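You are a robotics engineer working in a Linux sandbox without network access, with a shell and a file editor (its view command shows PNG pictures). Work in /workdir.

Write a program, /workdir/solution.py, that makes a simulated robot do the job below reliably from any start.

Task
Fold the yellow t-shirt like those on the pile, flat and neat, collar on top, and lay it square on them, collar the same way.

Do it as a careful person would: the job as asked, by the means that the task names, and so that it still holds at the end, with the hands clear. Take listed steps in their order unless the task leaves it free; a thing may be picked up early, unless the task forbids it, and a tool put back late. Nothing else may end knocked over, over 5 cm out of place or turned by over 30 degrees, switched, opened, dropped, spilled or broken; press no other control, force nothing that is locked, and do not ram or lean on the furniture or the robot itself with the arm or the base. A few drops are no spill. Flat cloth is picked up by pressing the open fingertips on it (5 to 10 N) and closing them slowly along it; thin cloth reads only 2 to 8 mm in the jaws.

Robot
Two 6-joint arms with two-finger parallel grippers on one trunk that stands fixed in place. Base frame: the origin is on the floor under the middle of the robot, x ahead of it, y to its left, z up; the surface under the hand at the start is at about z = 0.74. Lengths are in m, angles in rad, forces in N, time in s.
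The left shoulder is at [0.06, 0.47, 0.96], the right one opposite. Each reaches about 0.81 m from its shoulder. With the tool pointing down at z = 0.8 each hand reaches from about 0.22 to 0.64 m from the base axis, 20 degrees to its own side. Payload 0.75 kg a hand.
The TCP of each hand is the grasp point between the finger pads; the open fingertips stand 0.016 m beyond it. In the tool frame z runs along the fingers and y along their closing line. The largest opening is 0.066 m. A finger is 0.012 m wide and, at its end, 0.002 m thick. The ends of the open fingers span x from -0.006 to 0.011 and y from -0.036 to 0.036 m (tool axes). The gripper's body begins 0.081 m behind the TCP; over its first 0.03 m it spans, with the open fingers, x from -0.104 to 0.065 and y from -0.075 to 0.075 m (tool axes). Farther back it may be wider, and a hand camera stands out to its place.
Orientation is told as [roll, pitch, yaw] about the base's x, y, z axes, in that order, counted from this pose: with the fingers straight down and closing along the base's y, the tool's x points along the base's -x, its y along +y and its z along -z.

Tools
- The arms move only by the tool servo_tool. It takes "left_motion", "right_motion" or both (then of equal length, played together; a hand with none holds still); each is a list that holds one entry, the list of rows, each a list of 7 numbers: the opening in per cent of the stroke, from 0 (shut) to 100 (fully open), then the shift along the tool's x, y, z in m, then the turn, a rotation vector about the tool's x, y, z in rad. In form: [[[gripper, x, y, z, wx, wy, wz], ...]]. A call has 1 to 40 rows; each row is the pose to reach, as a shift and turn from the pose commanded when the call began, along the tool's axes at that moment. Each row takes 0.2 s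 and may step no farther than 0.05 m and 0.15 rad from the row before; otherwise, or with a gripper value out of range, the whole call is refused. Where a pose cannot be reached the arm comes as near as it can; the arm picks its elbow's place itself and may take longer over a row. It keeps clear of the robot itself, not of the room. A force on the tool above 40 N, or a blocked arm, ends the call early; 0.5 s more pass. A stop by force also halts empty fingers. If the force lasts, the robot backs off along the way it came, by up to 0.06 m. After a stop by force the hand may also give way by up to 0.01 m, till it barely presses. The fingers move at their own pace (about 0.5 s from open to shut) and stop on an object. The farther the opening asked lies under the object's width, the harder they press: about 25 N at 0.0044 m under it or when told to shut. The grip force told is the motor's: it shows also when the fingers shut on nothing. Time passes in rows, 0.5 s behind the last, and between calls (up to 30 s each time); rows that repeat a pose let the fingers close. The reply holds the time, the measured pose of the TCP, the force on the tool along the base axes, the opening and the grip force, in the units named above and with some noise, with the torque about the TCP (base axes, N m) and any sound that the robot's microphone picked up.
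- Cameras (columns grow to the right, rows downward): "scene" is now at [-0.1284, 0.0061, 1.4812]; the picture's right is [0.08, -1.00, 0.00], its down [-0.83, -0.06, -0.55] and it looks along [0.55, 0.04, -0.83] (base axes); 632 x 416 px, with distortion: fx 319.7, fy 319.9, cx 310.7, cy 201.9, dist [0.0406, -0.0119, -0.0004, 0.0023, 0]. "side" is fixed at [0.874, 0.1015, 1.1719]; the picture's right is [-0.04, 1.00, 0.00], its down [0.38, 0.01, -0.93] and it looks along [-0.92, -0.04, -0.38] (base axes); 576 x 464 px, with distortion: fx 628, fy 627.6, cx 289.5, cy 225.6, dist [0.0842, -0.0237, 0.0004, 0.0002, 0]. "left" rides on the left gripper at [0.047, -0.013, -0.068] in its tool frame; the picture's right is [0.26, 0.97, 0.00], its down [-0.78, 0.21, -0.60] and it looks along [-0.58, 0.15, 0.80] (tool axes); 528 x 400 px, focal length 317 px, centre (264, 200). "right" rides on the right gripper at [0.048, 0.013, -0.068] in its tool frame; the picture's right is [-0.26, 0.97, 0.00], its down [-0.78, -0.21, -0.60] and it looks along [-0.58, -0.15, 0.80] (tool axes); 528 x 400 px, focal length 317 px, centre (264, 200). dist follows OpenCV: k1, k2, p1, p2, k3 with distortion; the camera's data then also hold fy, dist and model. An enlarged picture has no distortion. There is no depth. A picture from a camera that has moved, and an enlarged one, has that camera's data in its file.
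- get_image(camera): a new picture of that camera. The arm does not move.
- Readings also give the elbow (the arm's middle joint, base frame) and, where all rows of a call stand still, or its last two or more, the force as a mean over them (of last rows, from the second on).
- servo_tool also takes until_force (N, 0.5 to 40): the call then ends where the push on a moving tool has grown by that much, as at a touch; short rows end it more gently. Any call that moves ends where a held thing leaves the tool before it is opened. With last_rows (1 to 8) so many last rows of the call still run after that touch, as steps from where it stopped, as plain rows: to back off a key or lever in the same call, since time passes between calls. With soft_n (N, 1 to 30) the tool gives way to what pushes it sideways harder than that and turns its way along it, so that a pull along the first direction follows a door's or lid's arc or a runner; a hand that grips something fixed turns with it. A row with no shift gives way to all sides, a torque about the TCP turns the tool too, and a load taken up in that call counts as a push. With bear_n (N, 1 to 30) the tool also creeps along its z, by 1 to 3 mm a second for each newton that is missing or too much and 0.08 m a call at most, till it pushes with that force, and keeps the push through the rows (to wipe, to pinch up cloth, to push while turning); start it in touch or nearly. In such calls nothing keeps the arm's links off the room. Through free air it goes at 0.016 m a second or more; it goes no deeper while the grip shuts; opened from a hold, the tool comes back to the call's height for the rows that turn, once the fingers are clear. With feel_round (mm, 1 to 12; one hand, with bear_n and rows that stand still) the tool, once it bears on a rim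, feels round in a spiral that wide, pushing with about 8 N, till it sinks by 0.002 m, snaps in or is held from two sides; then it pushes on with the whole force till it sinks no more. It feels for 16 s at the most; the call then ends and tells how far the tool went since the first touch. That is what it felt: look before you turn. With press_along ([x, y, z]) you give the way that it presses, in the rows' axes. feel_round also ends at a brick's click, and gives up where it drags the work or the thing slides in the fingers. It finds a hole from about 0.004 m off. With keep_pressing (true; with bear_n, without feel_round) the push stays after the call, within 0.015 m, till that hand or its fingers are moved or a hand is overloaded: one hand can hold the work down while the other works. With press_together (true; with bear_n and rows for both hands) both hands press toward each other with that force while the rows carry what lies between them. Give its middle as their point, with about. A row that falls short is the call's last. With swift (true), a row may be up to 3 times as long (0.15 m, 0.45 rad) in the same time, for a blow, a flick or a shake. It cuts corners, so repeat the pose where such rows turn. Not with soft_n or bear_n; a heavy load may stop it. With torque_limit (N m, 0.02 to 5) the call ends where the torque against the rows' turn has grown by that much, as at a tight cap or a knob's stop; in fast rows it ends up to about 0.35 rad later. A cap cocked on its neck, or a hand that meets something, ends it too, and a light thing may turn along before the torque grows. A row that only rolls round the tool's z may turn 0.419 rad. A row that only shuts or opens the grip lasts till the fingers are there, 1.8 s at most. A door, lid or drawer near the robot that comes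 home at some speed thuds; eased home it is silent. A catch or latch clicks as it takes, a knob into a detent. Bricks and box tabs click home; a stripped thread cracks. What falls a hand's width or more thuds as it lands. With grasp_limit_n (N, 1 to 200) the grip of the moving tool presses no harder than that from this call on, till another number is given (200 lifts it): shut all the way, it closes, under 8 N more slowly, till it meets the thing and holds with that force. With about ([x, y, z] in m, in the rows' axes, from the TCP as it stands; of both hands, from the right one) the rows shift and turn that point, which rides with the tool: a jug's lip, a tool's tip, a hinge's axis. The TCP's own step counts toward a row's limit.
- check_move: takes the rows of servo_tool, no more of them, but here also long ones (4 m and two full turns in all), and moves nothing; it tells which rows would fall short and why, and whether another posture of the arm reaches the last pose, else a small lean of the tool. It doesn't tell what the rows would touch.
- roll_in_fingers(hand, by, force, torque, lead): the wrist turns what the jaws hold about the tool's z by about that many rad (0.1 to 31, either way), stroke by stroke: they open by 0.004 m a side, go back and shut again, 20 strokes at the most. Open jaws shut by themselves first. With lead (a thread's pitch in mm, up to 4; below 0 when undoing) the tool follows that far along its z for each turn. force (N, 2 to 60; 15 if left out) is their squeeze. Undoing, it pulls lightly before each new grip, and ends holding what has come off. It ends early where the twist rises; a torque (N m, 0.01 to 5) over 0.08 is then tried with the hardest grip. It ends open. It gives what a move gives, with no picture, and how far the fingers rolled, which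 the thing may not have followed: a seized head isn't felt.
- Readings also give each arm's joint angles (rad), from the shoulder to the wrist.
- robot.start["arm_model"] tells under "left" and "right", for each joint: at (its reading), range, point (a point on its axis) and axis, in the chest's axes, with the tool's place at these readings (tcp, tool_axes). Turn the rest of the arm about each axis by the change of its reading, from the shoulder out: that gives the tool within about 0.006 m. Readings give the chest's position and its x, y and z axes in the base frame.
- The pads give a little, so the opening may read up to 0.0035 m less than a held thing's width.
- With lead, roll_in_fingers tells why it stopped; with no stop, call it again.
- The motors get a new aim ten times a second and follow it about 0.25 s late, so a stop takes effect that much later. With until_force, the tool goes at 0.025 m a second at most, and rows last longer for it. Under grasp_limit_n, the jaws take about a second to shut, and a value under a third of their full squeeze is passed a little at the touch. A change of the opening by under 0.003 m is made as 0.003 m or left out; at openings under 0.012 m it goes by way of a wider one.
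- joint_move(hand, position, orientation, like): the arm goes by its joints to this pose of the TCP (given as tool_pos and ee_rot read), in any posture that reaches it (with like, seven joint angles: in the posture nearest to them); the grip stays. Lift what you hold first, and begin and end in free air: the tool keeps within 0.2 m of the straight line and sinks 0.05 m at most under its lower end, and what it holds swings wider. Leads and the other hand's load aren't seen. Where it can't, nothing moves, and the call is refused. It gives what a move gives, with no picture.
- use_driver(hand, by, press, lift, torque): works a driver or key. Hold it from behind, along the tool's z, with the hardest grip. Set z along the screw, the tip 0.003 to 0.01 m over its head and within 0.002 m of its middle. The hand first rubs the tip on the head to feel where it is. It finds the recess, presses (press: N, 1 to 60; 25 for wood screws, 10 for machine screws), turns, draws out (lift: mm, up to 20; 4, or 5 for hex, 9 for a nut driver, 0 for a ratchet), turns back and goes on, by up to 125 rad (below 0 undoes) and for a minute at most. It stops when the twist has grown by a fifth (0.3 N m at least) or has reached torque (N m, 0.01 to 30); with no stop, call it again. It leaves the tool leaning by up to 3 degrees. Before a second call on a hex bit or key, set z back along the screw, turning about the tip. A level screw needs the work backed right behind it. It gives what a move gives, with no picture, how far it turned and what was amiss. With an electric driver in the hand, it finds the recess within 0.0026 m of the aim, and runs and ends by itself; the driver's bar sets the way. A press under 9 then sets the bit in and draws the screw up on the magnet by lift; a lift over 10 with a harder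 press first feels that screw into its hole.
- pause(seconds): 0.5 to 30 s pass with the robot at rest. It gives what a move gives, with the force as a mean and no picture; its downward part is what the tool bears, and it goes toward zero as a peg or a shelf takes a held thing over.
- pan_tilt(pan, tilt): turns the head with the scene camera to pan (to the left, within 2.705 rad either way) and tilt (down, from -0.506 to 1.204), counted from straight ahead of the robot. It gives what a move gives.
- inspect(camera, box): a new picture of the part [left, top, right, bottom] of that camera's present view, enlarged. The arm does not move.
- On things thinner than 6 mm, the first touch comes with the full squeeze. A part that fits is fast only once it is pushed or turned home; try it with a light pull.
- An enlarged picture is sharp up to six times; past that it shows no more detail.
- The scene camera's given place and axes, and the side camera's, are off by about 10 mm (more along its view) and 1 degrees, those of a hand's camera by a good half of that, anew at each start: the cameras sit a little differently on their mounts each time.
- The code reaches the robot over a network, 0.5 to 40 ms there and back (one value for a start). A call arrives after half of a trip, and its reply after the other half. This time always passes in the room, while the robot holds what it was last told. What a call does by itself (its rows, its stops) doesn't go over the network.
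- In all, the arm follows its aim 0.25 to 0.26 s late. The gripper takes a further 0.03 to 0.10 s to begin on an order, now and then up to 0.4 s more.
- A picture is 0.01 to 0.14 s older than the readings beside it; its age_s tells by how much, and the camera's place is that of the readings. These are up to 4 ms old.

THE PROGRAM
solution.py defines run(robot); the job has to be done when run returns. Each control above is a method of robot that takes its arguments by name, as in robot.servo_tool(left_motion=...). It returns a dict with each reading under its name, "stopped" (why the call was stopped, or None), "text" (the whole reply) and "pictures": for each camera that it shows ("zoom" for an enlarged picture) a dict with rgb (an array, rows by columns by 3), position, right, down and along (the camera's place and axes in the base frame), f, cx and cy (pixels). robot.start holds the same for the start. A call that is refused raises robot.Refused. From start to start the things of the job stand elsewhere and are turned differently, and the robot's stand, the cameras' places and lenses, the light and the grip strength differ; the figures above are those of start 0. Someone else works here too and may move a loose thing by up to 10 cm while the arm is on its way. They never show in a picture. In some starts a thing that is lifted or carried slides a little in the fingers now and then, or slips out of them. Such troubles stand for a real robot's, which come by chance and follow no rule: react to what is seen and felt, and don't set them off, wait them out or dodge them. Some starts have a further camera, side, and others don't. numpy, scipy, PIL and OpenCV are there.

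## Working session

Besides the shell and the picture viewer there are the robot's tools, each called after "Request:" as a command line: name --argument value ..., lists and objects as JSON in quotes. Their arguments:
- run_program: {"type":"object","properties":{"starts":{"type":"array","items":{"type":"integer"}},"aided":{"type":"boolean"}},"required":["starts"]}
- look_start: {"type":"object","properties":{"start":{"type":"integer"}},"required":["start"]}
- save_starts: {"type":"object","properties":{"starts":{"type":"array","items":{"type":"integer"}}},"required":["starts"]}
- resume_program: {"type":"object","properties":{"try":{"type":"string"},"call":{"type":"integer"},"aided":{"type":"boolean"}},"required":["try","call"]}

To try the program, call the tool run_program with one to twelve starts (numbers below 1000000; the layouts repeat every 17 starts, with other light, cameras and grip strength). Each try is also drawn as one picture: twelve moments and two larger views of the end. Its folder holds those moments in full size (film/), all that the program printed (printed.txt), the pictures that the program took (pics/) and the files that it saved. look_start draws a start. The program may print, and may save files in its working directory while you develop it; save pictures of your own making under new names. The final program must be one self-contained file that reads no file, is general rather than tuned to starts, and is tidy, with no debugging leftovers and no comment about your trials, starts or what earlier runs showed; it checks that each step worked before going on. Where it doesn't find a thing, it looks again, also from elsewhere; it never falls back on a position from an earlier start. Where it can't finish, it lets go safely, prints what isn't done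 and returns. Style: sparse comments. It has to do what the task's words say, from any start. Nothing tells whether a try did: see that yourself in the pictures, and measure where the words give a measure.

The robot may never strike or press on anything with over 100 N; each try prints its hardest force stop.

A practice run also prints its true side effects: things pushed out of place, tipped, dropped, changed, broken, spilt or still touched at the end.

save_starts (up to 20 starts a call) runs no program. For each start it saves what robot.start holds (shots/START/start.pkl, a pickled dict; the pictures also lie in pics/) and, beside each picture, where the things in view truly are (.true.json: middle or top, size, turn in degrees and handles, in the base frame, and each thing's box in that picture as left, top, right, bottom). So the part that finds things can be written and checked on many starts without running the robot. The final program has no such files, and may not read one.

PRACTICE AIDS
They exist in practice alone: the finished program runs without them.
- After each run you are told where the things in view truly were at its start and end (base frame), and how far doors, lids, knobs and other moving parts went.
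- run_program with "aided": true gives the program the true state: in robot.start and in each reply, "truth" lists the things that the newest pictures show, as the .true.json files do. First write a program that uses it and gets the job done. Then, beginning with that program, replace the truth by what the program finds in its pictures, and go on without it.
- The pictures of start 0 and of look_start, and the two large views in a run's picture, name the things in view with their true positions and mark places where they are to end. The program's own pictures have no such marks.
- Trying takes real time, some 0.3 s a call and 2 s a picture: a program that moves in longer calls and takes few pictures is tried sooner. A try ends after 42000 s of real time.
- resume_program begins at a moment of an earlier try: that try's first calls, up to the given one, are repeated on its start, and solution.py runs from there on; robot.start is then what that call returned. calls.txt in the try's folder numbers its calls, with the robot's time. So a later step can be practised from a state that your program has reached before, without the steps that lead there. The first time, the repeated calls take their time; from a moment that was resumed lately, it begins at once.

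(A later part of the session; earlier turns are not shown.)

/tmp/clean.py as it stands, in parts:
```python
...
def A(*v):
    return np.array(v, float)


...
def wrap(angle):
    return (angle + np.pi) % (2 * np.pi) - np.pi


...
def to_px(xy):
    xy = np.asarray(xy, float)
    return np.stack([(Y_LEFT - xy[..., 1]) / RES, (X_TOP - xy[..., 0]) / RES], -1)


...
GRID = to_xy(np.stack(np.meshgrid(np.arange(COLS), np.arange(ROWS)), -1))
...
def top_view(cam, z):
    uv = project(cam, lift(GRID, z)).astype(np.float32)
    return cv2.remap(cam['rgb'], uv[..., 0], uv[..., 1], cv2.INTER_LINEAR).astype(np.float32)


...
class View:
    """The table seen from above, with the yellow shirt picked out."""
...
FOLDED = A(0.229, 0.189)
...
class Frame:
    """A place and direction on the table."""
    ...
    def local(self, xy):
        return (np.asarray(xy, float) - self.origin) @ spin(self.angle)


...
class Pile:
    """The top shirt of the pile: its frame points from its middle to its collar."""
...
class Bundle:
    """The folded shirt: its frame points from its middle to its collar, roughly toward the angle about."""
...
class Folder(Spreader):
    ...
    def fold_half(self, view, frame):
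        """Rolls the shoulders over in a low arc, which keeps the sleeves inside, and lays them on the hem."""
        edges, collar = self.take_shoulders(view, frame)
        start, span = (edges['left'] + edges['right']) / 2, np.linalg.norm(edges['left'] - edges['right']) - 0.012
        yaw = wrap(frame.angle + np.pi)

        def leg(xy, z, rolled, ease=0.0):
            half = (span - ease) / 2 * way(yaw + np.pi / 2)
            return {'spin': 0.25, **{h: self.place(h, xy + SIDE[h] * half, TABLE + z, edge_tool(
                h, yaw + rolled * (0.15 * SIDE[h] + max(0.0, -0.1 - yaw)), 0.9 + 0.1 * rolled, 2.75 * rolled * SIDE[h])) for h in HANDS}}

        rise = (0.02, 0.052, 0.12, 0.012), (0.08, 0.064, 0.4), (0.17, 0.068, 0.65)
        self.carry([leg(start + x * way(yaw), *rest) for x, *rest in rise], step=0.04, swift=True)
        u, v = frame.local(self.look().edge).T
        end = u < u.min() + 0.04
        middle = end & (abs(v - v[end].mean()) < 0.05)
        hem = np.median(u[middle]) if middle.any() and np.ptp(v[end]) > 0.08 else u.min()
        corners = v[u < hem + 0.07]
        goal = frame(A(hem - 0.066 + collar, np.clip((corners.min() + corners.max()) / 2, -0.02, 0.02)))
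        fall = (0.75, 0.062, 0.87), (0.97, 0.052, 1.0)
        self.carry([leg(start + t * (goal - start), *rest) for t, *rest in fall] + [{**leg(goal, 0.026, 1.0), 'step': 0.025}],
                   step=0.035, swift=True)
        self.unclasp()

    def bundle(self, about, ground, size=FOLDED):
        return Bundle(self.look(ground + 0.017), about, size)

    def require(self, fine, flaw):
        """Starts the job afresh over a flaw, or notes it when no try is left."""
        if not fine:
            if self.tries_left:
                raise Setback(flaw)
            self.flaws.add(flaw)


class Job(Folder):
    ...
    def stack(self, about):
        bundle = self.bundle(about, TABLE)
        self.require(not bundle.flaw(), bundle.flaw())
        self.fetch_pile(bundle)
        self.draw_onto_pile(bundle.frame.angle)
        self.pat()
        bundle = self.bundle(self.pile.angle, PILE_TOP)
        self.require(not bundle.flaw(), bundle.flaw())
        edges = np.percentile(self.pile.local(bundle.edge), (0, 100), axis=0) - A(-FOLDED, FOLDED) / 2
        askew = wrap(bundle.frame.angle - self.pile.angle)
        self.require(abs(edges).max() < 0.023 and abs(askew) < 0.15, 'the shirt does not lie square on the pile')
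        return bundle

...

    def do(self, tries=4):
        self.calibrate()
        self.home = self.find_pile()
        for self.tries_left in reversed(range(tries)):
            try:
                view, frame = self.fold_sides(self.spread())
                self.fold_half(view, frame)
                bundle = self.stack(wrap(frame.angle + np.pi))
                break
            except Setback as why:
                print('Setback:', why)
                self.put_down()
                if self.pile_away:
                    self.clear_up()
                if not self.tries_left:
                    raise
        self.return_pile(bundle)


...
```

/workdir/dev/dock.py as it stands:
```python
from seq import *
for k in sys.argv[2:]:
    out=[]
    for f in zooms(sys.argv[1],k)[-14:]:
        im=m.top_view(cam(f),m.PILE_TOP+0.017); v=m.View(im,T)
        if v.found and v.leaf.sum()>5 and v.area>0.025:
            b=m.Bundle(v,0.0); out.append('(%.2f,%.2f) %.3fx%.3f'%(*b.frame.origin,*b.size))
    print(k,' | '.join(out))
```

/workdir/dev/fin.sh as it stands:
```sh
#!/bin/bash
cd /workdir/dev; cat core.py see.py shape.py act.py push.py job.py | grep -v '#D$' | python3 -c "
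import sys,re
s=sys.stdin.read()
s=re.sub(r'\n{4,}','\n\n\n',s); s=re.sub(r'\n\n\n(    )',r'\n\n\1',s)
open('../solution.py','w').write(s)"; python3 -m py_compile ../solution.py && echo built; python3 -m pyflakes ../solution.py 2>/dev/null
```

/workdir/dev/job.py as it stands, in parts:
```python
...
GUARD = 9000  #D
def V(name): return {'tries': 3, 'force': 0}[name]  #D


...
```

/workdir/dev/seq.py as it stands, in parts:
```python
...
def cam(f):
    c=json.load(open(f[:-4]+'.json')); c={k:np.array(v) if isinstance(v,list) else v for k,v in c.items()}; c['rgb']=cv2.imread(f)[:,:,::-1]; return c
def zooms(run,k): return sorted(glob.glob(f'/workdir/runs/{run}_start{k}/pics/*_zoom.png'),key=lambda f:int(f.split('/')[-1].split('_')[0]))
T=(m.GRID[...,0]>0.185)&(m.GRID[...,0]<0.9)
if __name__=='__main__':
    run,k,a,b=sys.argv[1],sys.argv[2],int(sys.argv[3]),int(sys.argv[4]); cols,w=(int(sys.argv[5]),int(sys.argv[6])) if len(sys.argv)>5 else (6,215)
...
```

View /workdir/dev/s.png

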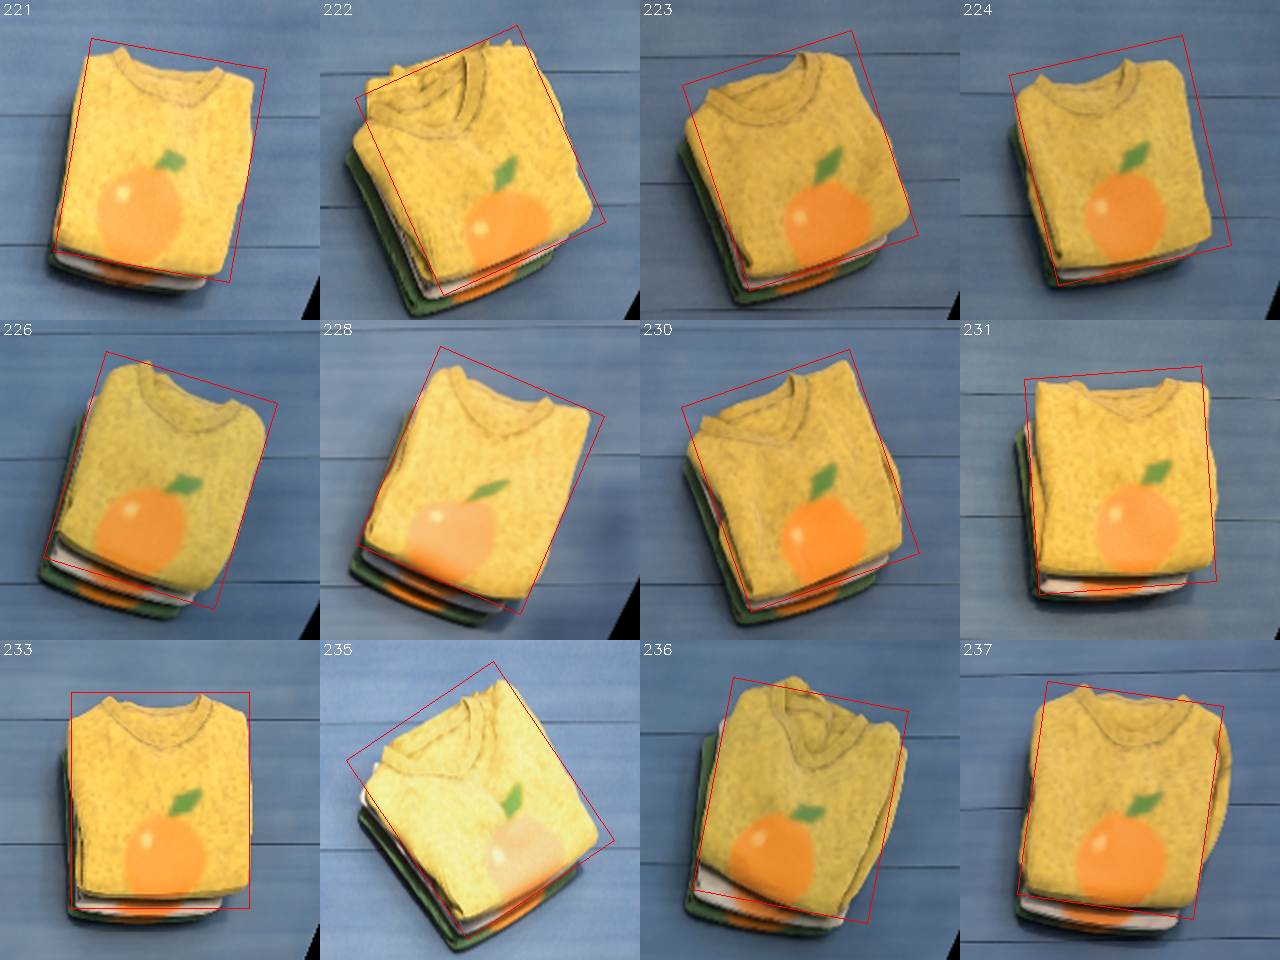

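```bash
cd /workdir/dev; python3 dock.py 032 221 222 223 224 226 228 230 231 233 235 236 237; python3 - <<'E'
import cv2,numpy as np
ims=[]
for k in (222,237,236):
    f=cv2.imread(f'/workdir/runs/032_start{k}/film.png'); ims.append(f[600:])
cv2.imwrite('/workdir/dev/s.png',np.vstack(ims))
E
```

```text
221 (0.50,-0.00) 0.261x0.175 | (0.58,-0.01) 0.216x0.175 | (0.58,-0.01) 0.216x0.177 | (0.35,-0.02) 0.225x0.192 | (0.35,-0.02) 0.224x0.191 | (0.41,-0.22) 0.225x0.201 | (0.47,-0.49) 0.226x0.200 | (0.49,-0.38) 0.225x0.196
222 (0.51,0.00) 0.266x0.186 | (0.61,0.01) 0.221x0.183 | (0.61,0.01) 0.220x0.186 | (0.37,0.03) 0.235x0.202 | (0.37,0.03) 0.235x0.201 | (0.36,-0.14) 0.236x0.199 | (0.43,-0.46) 0.233x0.218
223 (0.47,0.00) 0.263x0.175 | (0.55,0.00) 0.203x0.168 | (0.56,0.00) 0.203x0.168 | (0.33,-0.02) 0.215x0.188 | (0.33,-0.02) 0.215x0.188 | (0.36,-0.18) 0.216x0.192 | (0.41,-0.35) 0.214x0.202
224 (0.45,0.01) 0.244x0.174 | (0.53,0.01) 0.203x0.169 | (0.53,0.01) 0.205x0.167 | (0.31,0.02) 0.212x0.184 | (0.31,0.02) 0.212x0.184 | (0.36,-0.15) 0.213x0.187 | (0.43,-0.30) 0.213x0.187
226 (0.48,0.01) 0.248x0.181 | (0.55,0.01) 0.192x0.172 | (0.55,0.01) 0.192x0.170 | (0.33,0.01) 0.215x0.187 | (0.33,0.01) 0.215x0.187 | (0.39,-0.22) 0.214x0.192 | (0.38,-0.48) 0.219x0.188
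228 (0.50,0.00) 0.259x0.174 | (0.59,0.01) 0.213x0.178 | (0.59,0.01) 0.215x0.179 | (0.37,-0.00) 0.218x0.192 | (0.36,-0.00) 0.219x0.192 | (0.40,-0.15) 0.220x0.198 | (0.39,-0.46) 0.224x0.193
230 (0.51,0.01) 0.258x0.177 | (0.59,0.00) 0.212x0.180 | (0.59,0.00) 0.212x0.180 | (0.36,-0.00) 0.216x0.202 | (0.36,-0.00) 0.216x0.202 | (0.37,-0.12) 0.214x0.203 | (0.40,-0.29) 0.218x0.204
231 (0.47,0.01) 0.245x0.186 | (0.54,0.01) 0.204x0.174 | (0.54,0.01) 0.204x0.174 | (0.34,-0.00) 0.217x0.200 | (0.34,-0.00) 0.217x0.200 | (0.42,-0.20) 0.212x0.204 | (0.46,-0.30) 0.212x0.200 | (0.47,-0.36) 0.212x0.202
233 (0.48,0.03) 0.250x0.182 | (0.57,0.02) 0.204x0.177 | (0.56,0.02) 0.202x0.174 | (0.36,0.04) 0.215x0.192 | (0.36,0.04) 0.215x0.192 | (0.41,-0.18) 0.214x0.197 | (0.44,-0.34) 0.216x0.197
235 (0.57,0.02) 0.209x0.174 | (0.57,0.02) 0.209x0.174 | (0.34,0.08) 0.215x0.187 | (0.34,0.08) 0.216x0.188 | (0.33,-0.11) 0.212x0.186 | (0.33,-0.14) 0.213x0.190 | (0.33,-0.09) 0.214x0.188 | (0.39,-0.25) 0.213x0.197
236 (0.51,-0.01) 0.262x0.178 | (0.60,-0.01) 0.215x0.177 | (0.60,-0.01) 0.218x0.176 | (0.60,-0.01) 0.214x0.178 | (0.38,-0.01) 0.227x0.203 | (0.38,-0.01) 0.227x0.203 | (0.42,-0.20) 0.232x0.202 | (0.44,-0.26) 0.229x0.202 | (0.44,-0.39) 0.230x0.202
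237 (0.51,0.02) 0.273x0.196 | (0.58,0.00) 0.209x0.183 | (0.58,0.00) 0.209x0.183 | (0.37,0.02) 0.227x0.216 | (0.37,0.02) 0.224x0.214 | (0.45,-0.24) 0.225x0.222 | (0.47,-0.39) 0.232x0.220 | (0.48,-0.31) 0.233x0.216
```

View /workdir/dev/s.png

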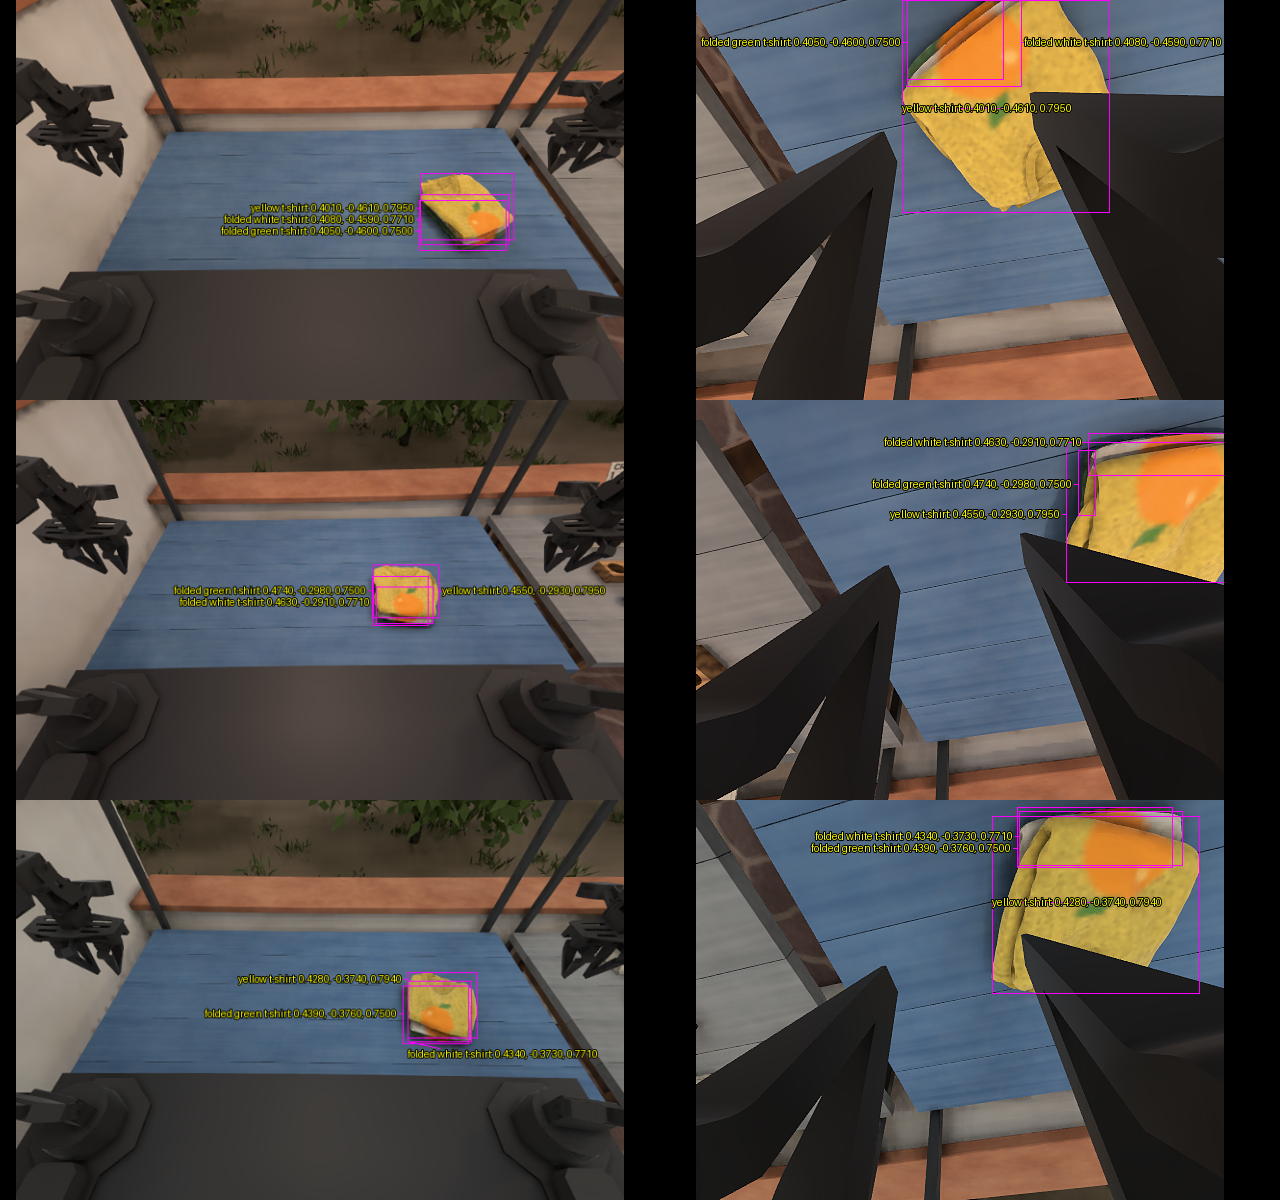

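```bash
cd /workdir/dev; cat > tow.py <<'E'
"""tow.py RUN starts: bundle on the table, the pile at the dock, and the bundle on it (pile outline in red)."""
from seq import *
def states(run,k):
    Z=zooms(run,k); out=[]; last=None; pile=None
    for f in Z[-22:]:
        c=cam(f); im=m.top_view(c,m.PILE_TOP-0.007); p=m.Pile(im,T&(im.sum(2)>0)&(m.GRID[...,0]>0.205))
        if p.found: pile=(p.frame,f); continue
        v=m.View(m.top_view(c,m.PILE_TOP+0.017),T)
        if not(v.found and v.area>0.025): continue
        b=m.Bundle(v,0.0)
        if not len(b.leaf): continue
        if b.frame.origin[0]>0.5 and abs(b.frame.origin[1])<0.1: last=f
        elif last and pile and b.frame.origin[0]<0.42: return last,pile,f
if __name__=='__main__':
    run=sys.argv[1]; cols=[]; w=215
    for k in sys.argv[2:]:
        last,(P,pf),f=states(run,k); col=[]
        for g,z in ((last,m.TABLE+0.017),(f,m.PILE_TOP+0.017)):
            v=m.View(m.top_view(cam(g),z),T); b=m.Bundle(v,P.angle); c=m.to_px(b.frame.origin); r=75
            o=cv2.resize(cv2.getRectSubPix(v.im[:,:,::-1].astype(np.uint8),(2*r,2*r),tuple(c)),(w,w),interpolation=cv2.INTER_CUBIC)
            if g==f: cv2.polylines(o,[np.round((m.to_px(P(m.BOX*m.FOLDED))-c+r)*w/2/r).astype(np.int32)],True,(0,0,255),1)
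            cv2.putText(o,k,(2,14),0,.5,(255,255,255),1); col.append(o)
            if g==last: b0=b
        d=b0.frame.local(P.origin); e=np.percentile(P.local(b.edge),(0,100),axis=0)-m.A(-m.FOLDED,m.FOLDED)/2
        print(k,'table',b0.size.round(3),'fill %.3f'%(b0.mask.sum()*4e-6/b0.size.prod()),'| dock off',(1000*d).round(),'ang',round(np.degrees(m.wrap(P.angle-b0.frame.angle))),'| pile',b.size.round(3),'fill %.3f'%(b.mask.sum()*4e-6/b.size.prod()),'skew',round(np.degrees(m.wrap(b.frame.angle-P.angle))),'edges',(1000*e).round().tolist(),flush=True)
        cols.append(np.vstack(col))
    cols+=[np.zeros_like(cols[0])]*(-len(cols)%6)
    cv2.imwrite('s.png',np.vstack([np.hstack(cols[i:i+6]) for i in range(0,len(cols),6)]))
E
python3 tow.py 031 204 205 207 208 209 210 211 212 215 217 219 220; cp s.png s1.png; python3 tow.py 032 221 222 223 224 226 228 230 231 233 235 236 237
```

```text
204 table [0.232 0.192] fill 0.891 | dock off [-281.   -5.] ang 6 | pile [0.224 0.202] fill 0.907 skew -5 edges [[-3.0, -3.0], [-5.0, 7.0]]
205 table [0.222 0.173] fill 0.907 | dock off [-279.  -17.] ang 2 | pile [0.218 0.184] fill 0.920 skew 2 edges [[2.0, -5.0], [-9.0, -15.0]]
207 table [0.226 0.198] fill 0.898 | dock off [-266.   18.] ang 0 | pile [0.225 0.208] fill 0.901 skew -3 edges [[-1.0, -5.0], [2.0, 10.0]]
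208 table [0.217 0.184] fill 0.892 | dock off [-271.  -12.] ang 7 | pile [0.216 0.187] fill 0.909 skew 5 edges [[7.0, 1.0], [-2.0, 3.0]]
209 table [0.239 0.186] fill 0.873 | dock off [-276.    2.] ang 2 | pile [0.222 0.198] fill 0.889 skew -5 edges [[-10.0, 4.0], [-16.0, 9.0]]
210 table [0.223 0.184] fill 0.898 | dock off [-256.    1.] ang 10 | pile [0.211 0.196] fill 0.911 skew 1 edges [[11.0, -2.0], [-6.0, 5.0]]
211 table [0.221 0.182] fill 0.890 | dock off [-254.   -8.] ang 2 | pile [0.214 0.179] fill 0.928 skew -1 edges [[1.0, 0.0], [-12.0, -12.0]]
212 table [0.208 0.193] fill 0.888 | dock off [-250.   10.] ang -1 | pile [0.211 0.2  ] fill 0.906 skew 5 edges [[7.0, -16.0], [-11.0, -2.0]]
215 table [0.233 0.184] fill 0.875 | dock off [-271.   -2.] ang 0 | pile [0.228 0.191] fill 0.902 skew -1 edges [[2.0, -2.0], [4.0, -2.0]]
217 table [0.234 0.201] fill 0.882 | dock off [-269.    5.] ang 0 | pile [0.23  0.202] fill 0.898 skew -2 edges [[-3.0, -10.0], [-1.0, 1.0]]
219 table [0.212 0.196] fill 0.897 | dock off [-277.   -3.] ang 7 | pile [0.226 0.198] fill 0.893 skew -5 edges [[6.0, -13.0], [8.0, -8.0]]
220 table [0.23  0.197] fill 0.851 | dock off [-271.   -1.] ang 3 | pile [0.221 0.194] fill 0.895 skew -7 edges [[-2.0, -16.0], [-8.0, -4.0]]
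221 table [0.232 0.188] fill 0.872 | dock off [-268.  -11.] ang 2 | pile [0.225 0.191] fill 0.926 skew 0 edges [[-3.0, 1.0], [-7.0, 1.0]]
222 table [0.237 0.192] fill 0.898 | dock off [-291.   13.] ang -4 | pile [0.235 0.202] fill 0.892 skew -2 edges [[1.0, -0.0], [12.0, 9.0]]
223 table [0.215 0.178] fill 0.906 | dock off [-264.    7.] ang -1 | pile [0.215 0.188] fill 0.917 skew 3 edges [[2.0, 4.0], [-8.0, 2.0]]
224 table [0.216 0.178] fill 0.889 | dock off [-254.    4.] ang 0 | pile [0.212 0.184] fill 0.913 skew 0 edges [[2.0, 9.0], [-13.0, 1.0]]
226 table [0.204 0.183] fill 0.907 | dock off [-263.  -11.] ang 5 | pile [0.214 0.187] fill 0.913 skew -6 edges [[6.0, -3.0], [2.0, -4.0]]
228 table [0.226 0.189] fill 0.867 | dock off [-260.   11.] ang -1 | pile [0.218 0.192] fill 0.904 skew 2 edges [[0.0, 0.0], [-9.0, 3.0]]
230 table [0.225 0.191] fill 0.862 | dock off [-271.    4.] ang -1 | pile [0.216 0.202] fill 0.898 skew 0 edges [[3.0, -11.0], [-11.0, 0.0]]
231 table [0.216 0.184] fill 0.917 | dock off [-247.   -5.] ang 0 | pile [0.214 0.194] fill 0.935 skew -3 edges [[9.0, -10.0], [-6.0, -4.0]]
233 table [0.216 0.187] fill 0.910 | dock off [-250.    1.] ang 2 | pile [0.215 0.192] fill 0.916 skew -1 edges [[7.0, -1.0], [-4.0, -1.0]]
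235 table [0.222 0.184] fill 0.888 | dock off [-274.   -5.] ang 3 | pile [0.215 0.187] fill 0.902 skew 1 edges [[1.0, -3.0], [-13.0, -5.0]]
236 table [0.23  0.188] fill 0.869 | dock off [-269.    4.] ang 3 | pile [0.227 0.203] fill 0.885 skew -11 edges [[-2.0, -15.0], [13.0, 4.0]]
237 table [0.222 0.194] fill 0.899 | dock off [-261.    3.] ang -4 | pile [0.227 0.216] fill 0.878 skew -2 edges [[3.0, -21.0], [2.0, 5.0]]
```

View /workdir/dev/s.png

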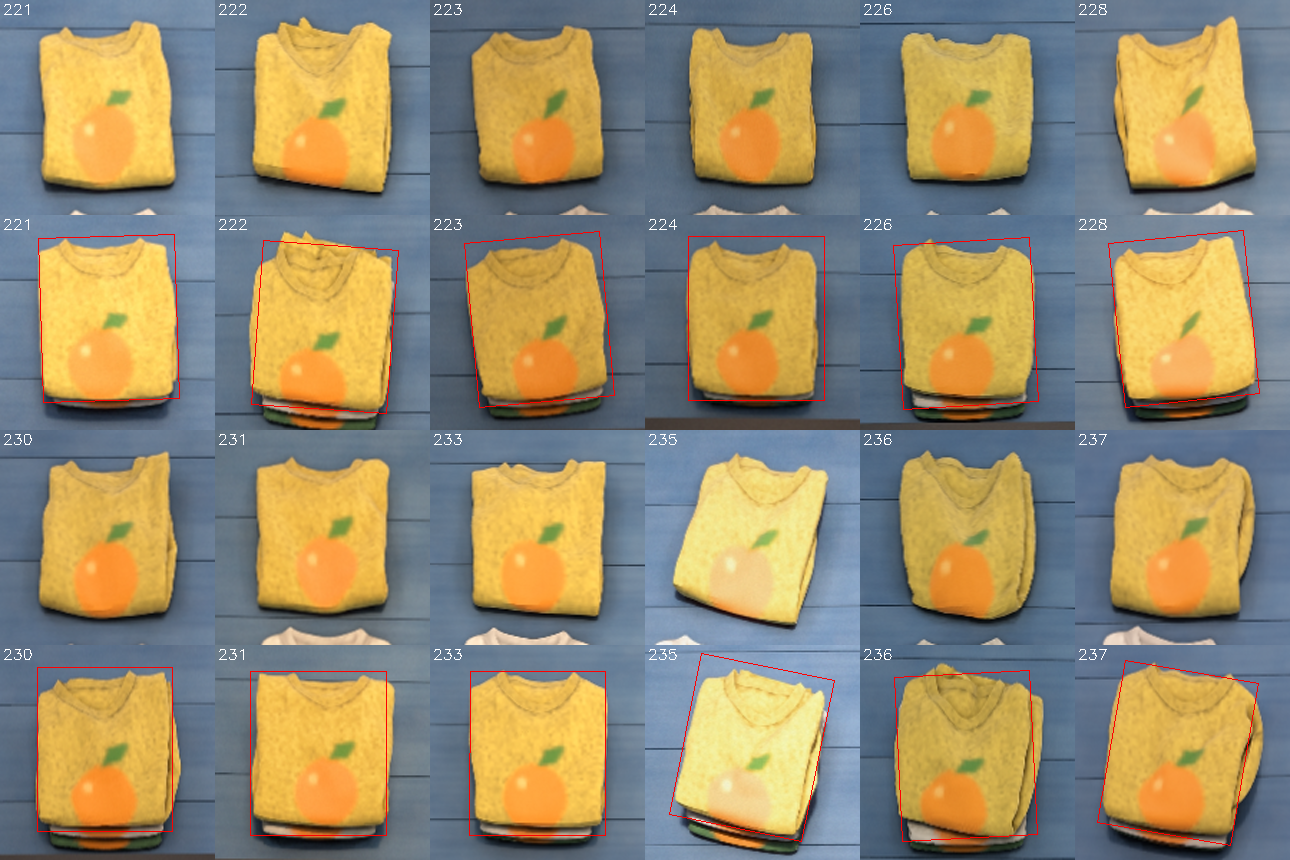

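View /workdir/dev/s1.png

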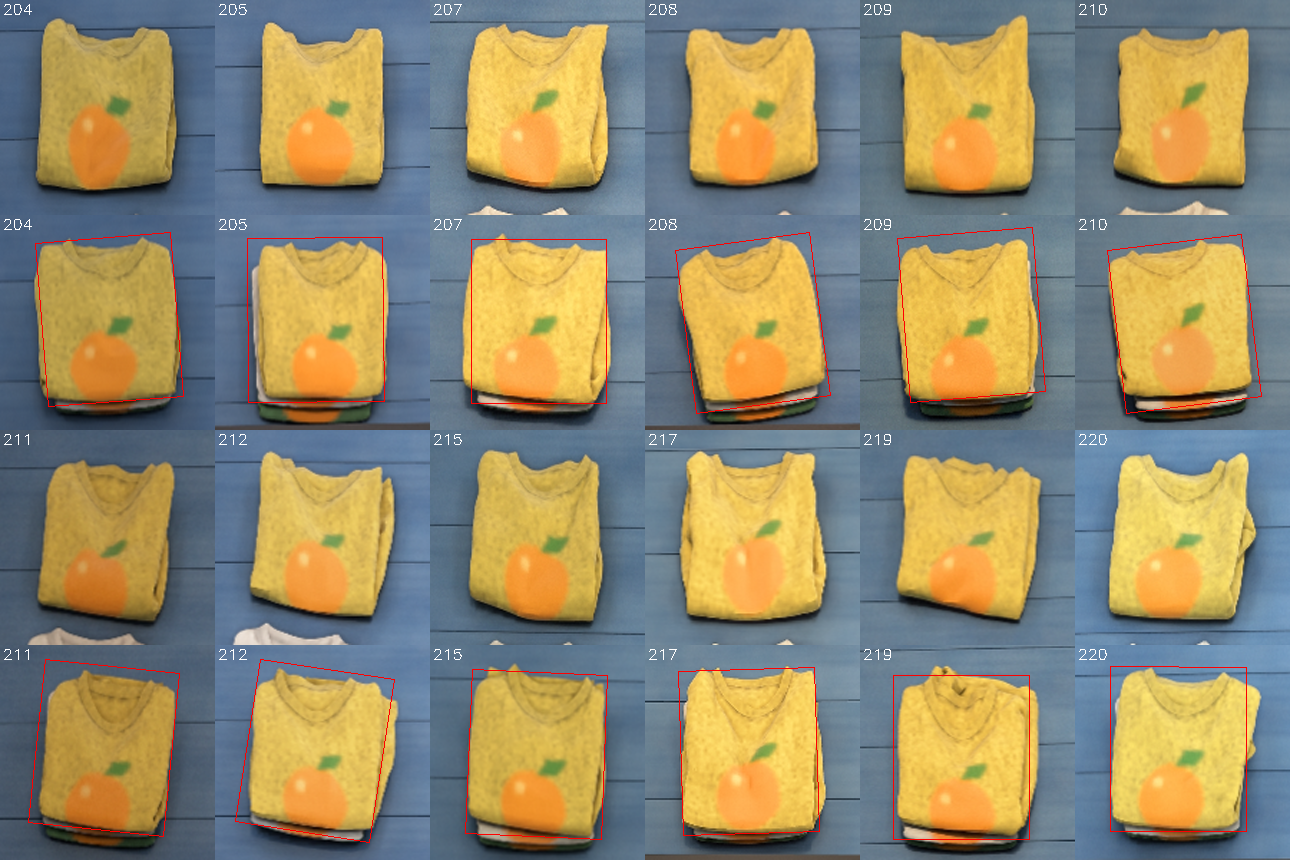

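```bash
cd /workdir/dev; python3 seq.py 032 223 15 57 7 190; cp s.png s1.png; python3 - <<'E'
import cv2,numpy as np,glob
from seq import *
Z=zooms('032',235); t=[]
for f in Z[-12:]:
    im=m.top_view(cam(f),m.PILE_TOP); c=m.to_px((0.42,-0.05)); r=190
    o=cv2.resize(cv2.getRectSubPix(im[:,:,::-1].astype(np.uint8),(2*r,2*r),tuple(c)),(215,215),interpolation=cv2.INTER_AREA); cv2.putText(o,f.split('/')[-1][:3],(2,14),0,.5,(255,255,255),1); t.append(o)
a=np.vstack([np.hstack(t[:6]),np.hstack(t[6:])]); f=cv2.imread('/workdir/runs/032_start235/film.png')[:600]
cv2.imwrite('s.png',np.vstack([a[:,:1280],f]))
E
awk '$2>190{printf "%s:%s:%s ", $1,$2,substr($4,1,3)}' ../runs/032_start235/calls.txt
```

```text
62
169:190.6:ser 170:190.6:get 171:190.8:ins 172:192.2:ser 173:195.7:ser 174:196.6:ser 175:198.5:ser 176:200.7:ser 177:202.8:ser 178:203.9:ser 179:204.9:ser 180:205.6:ser 181:206.7:ser 182:207.6:ser 183:208.5:ser 184:209.6:ser 185:210.5:ser 186:212.2:ser 187:212.2:get 188:212.4:ins 189:212.6:get 190:212.8:ins 191:214.6:ser 192:214.6:get 193:215.9:ser 194:216.8:ser 195:217.6:ser 196:218.3:ser 197:219.0:ser 198:219.8:ser 199:220.5:ser 200:221.2:ser 201:221.9:ser 202:222.6:ser 203:223.3:ser 204:224.0:ser 205:225.3:ser 206:226.8:ser 207:226.8:get 208:227.0:ins 209:228.9:ser 210:228.9:get 211:230.1:ser 212:231.0:ser 213:231.7:ser 214:232.4:ser 215:233.1:ser 216:233.9:ser 217:235.2:ser 218:237.0:ser 219:237.0:get 220:237.1:ins 221:238.9:ser 222:238.9:get 223:240.2:ser 224:241.1:ser 225:241.8:ser 226:242.6:ser 227:243.3:ser 228:244.0:ser 229:244.7:ser 230:245.4:ser 231:246.7:ser 232:248.4:ser 233:248.4:get 234:248.5:ins 235:250.6:ser 236:250.6:get 237:251.8:ser 238:252.8:ser 239:253.6:ser 240:254.3:ser 241:255.1:ser 242:255.8:ser 243:256.6:ser 244:257.3:ser 245:258.0:ser 246:258.7:ser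 247:259.4:ser 248:260.2:ser 249:261.5:ser 250:263.4:ser 251:263.4:get 252:263.5:ins 
```

View /workdir/dev/s1.png

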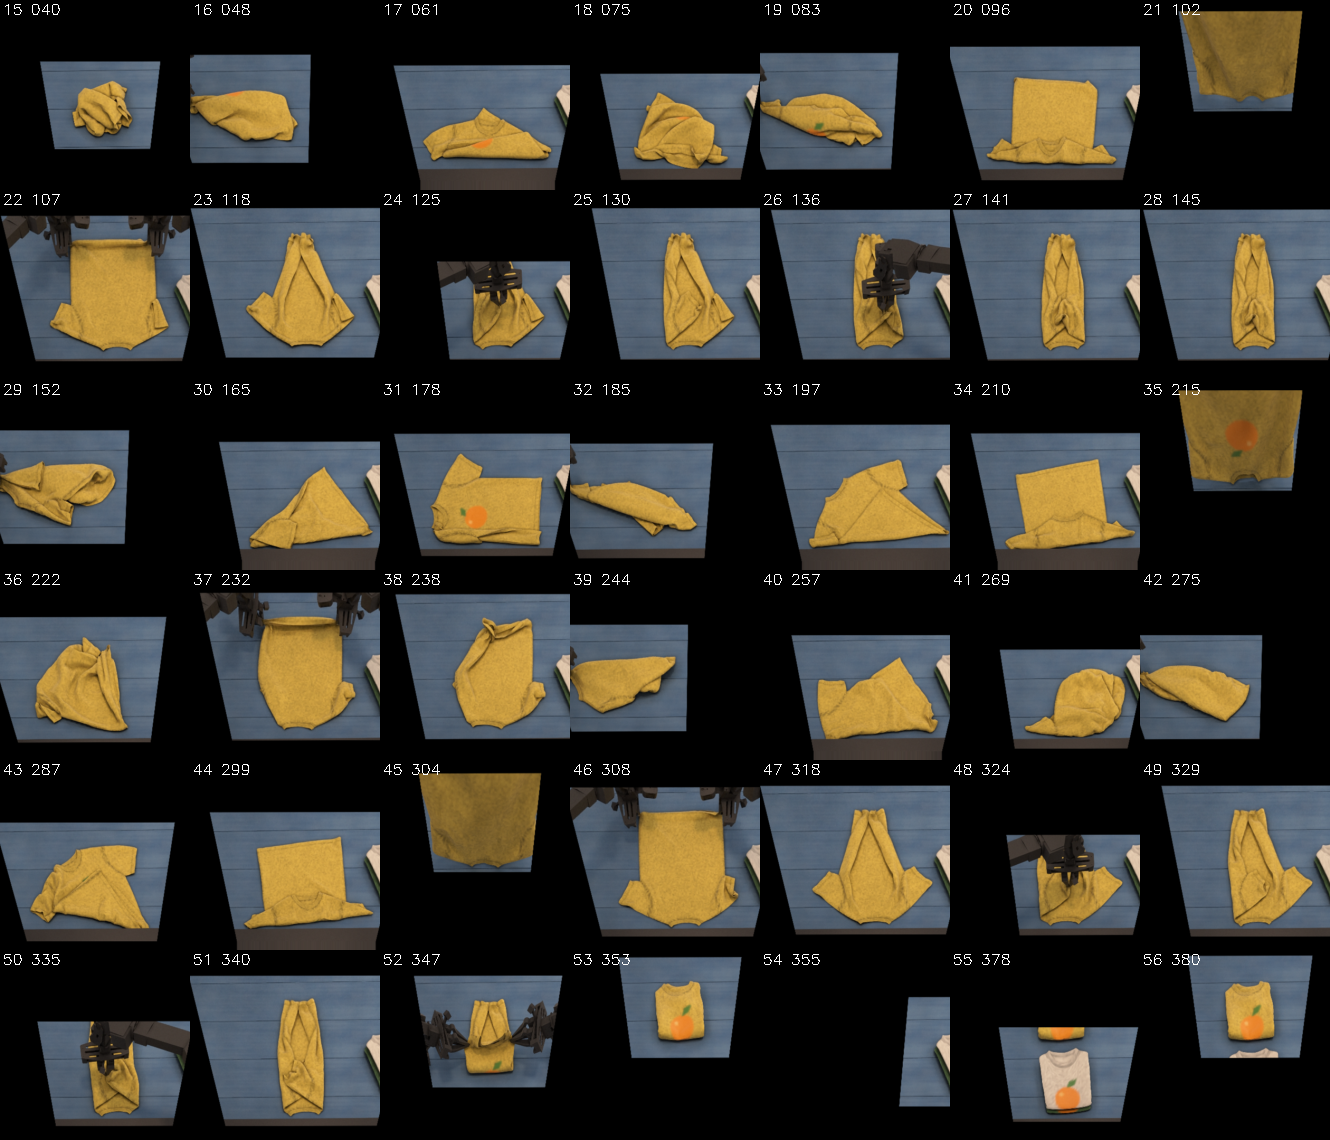

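View /workdir/dev/s.png

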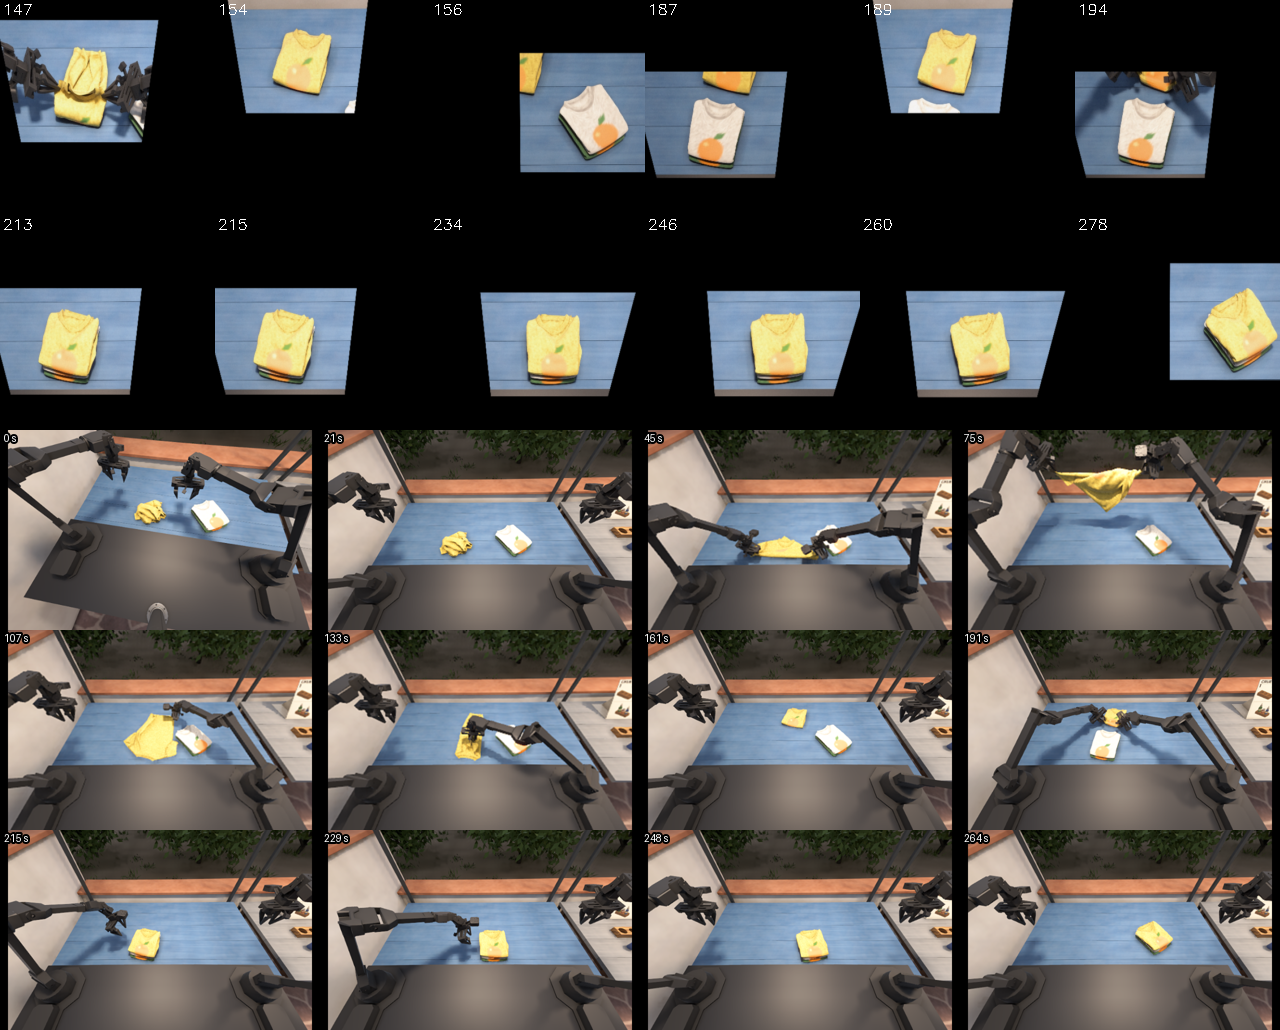

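```bash
cd /workdir/dev; python3 - <<'E'
def rep(f,*pairs):
    s=open(f).read()
    for a,b in pairs:
        assert s.count(a)==1,(f,a); s=s.replace(a,b)
    open(f,'w').write(s)
rep('job.py',("np.clip((corners.min() + corners.max()) / 2, -0.02, 0.02)))","0.005 + np.clip((corners.min() + corners.max()) / 2, -0.02, 0.02)))"),
("""        self.require(abs(edges).max() < 0.023 and abs(askew) < 0.15, 'the shirt does not lie square on the pile')
""","""        miss = max(abs(edges).max(), bundle.size[1] - FOLDED[1], abs(askew) * np.linalg.norm(FOLDED) / 2)
        self.require(miss < (0.018 if self.tries_left > 1 else 0.023), 'the shirt does not lie square on the pile')
"""),("def do(self, tries=4)","def do(self, tries=5)"))
E
./fin.sh; cp ../solution.py /tmp/clean.py; diff clean_032.py ../solution.py; python3 dry.py 9 0:redo 2>&1 | grep -v "JOINT\|^--"; python3 - <<'E'
import importlib.util,numpy as np
sp=importlib.util.spec_from_file_location('s','/tmp/clean.py'); m=importlib.util.module_from_spec(sp); sp.loader.exec_module(m)
print('a step of +0.005 across the strip, in base x, y:', m.Frame((0,0),np.pi)(m.A(0,0.005)).round(4))
E
```

```text
built
1255c1255
<         goal = frame(A(hem - 0.066 + collar, np.clip((corners.min() + corners.max()) / 2, -0.02, 0.02)))
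---
>         goal = frame(A(hem - 0.066 + collar, 0.005 + np.clip((corners.min() + corners.max()) / 2, -0.02, 0.02)))
1408c1408,1409
<         self.require(abs(edges).max() < 0.023 and abs(askew) < 0.15, 'the shirt does not lie square on the pile')
---
>         miss = max(abs(edges).max(), bundle.size[1] - FOLDED[1], abs(askew) * np.linalg.norm(FOLDED) / 2)
>         self.require(miss < (0.018 if self.tries_left > 1 else 0.023), 'the shirt does not lie square on the pile')
1440c1441
<     def do(self, tries=4):
---
>     def do(self, tries=5):
===== 9
Done: the folded shirt lies on the pile.
   end t 133 off [0.007 0.005] 5
===== 0:redo
Setback: the shirt does not lie square on the pile
Setback: the shirt does not lie square on the pile
Done: the folded shirt lies on the pile.
   end t 653 off [-0.007  0.005] -3
a step of +0.005 across the strip, in base x, y: [ 0.    -0.005]
```

```bash
cd /workdir/dev; sed -n '60,100p' dry.py; ./mk.sh core.py e1.py see.py shape.py act.py push.py job.py; sed -i "s/return {'tries': 3, 'force': 0}/return {'tries': 5, 'force': 0}/" ../solution.py; python3 dry.py 9 0:redo 2>&1 | grep "on pile\|FLAW\|=====\|Done"; ./fin.sh; cmp ../solution.py /tmp/clean.py && echo clean restored
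```

```text
        def p2(*a,**k): pin(*a,**k); W.on=False; j.pinch=pin; W.views=[draw(A([0.45,0.25],[0.6,0.25],[0.6,0.45],[0.45,0.45]))]
        j.pinch=p2
    hook('spread',pre_spread); hook('fold_sides',pre_sides); hook('fold_half',pre_half); hook('push',None,post_push); hook('slide_pile',pre_slide)
    hook('draw_onto_pile',None,on); hook('clear_up',pre_clear); hook('return_pile')
    if DEV: m.V=lambda n:{'tries':3,'force':0}[n]; m.layout=lambda r:0
    J=m.Job; m.Job=lambda r:j
    try: m.run(f)
    finally: m.Job=J
    print('   end t',round(f.r['t']),'off',(W.pile.origin-home.origin).round(3),round(np.degrees(W.pile.angle-home.angle)))
np.random.seed(0)
for arg in sys.argv[1:]:
    k,_,mode=arg.partition(':'); print('=====',arg); trial(int(k),mode)
built
===== 9
       on pile [-0. -0.] 2 edges [[0.006, -0.004], [-0.007, 0.004]]
Done: the folded shirt lies on the pile.
===== 0:redo
       on pile [ 0.05 -0.  ] -2 edges [[0.056, -0.004], [0.045, 0.003]]
       FLAW the shirt does not lie square on the pile
       on pile [-0. -0.] -3 edges [[0.006, -0.005], [-0.006, 0.005]]
Done: the folded shirt lies on the pile.
built
clean restored
```

```bash
cd /workdir/dev; python3 - <<'E'
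s=open('job.py').read()
a="miss = max(abs(edges).max(), bundle.size[1] - FOLDED[1], "
assert s.count(a)==1
open('job.py','w').write(s.replace(a,"miss = max(abs(edges).max(), edges[1, 1] - edges[0, 1], "))
E
./fin.sh; cp ../solution.py /tmp/clean.py; cp ../solution.py clean_033.py; diff clean_032.py ../solution.py; python3 dry.py 9 0:redo 2>&1 | grep -v "JOINT\|^--"; grep -c "#D\|log(" ../solution.py
```

```text
built
1255c1255
<         goal = frame(A(hem - 0.066 + collar, np.clip((corners.min() + corners.max()) / 2, -0.02, 0.02)))
---
>         goal = frame(A(hem - 0.066 + collar, 0.005 + np.clip((corners.min() + corners.max()) / 2, -0.02, 0.02)))
1408c1408,1409
<         self.require(abs(edges).max() < 0.023 and abs(askew) < 0.15, 'the shirt does not lie square on the pile')
---
>         miss = max(abs(edges).max(), edges[1, 1] - edges[0, 1], abs(askew) * np.linalg.norm(FOLDED) / 2)
>         self.require(miss < (0.018 if self.tries_left > 1 else 0.023), 'the shirt does not lie square on the pile')
1440c1441
<     def do(self, tries=4):
---
>     def do(self, tries=5):
===== 9
Done: the folded shirt lies on the pile.
   end t 133 off [0.007 0.005] 5
===== 0:redo
Setback: the shirt does not lie square on the pile
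Done: the folded shirt lies on the pile.
   end t 410 off [ 0.001 -0.007] -6
0
```

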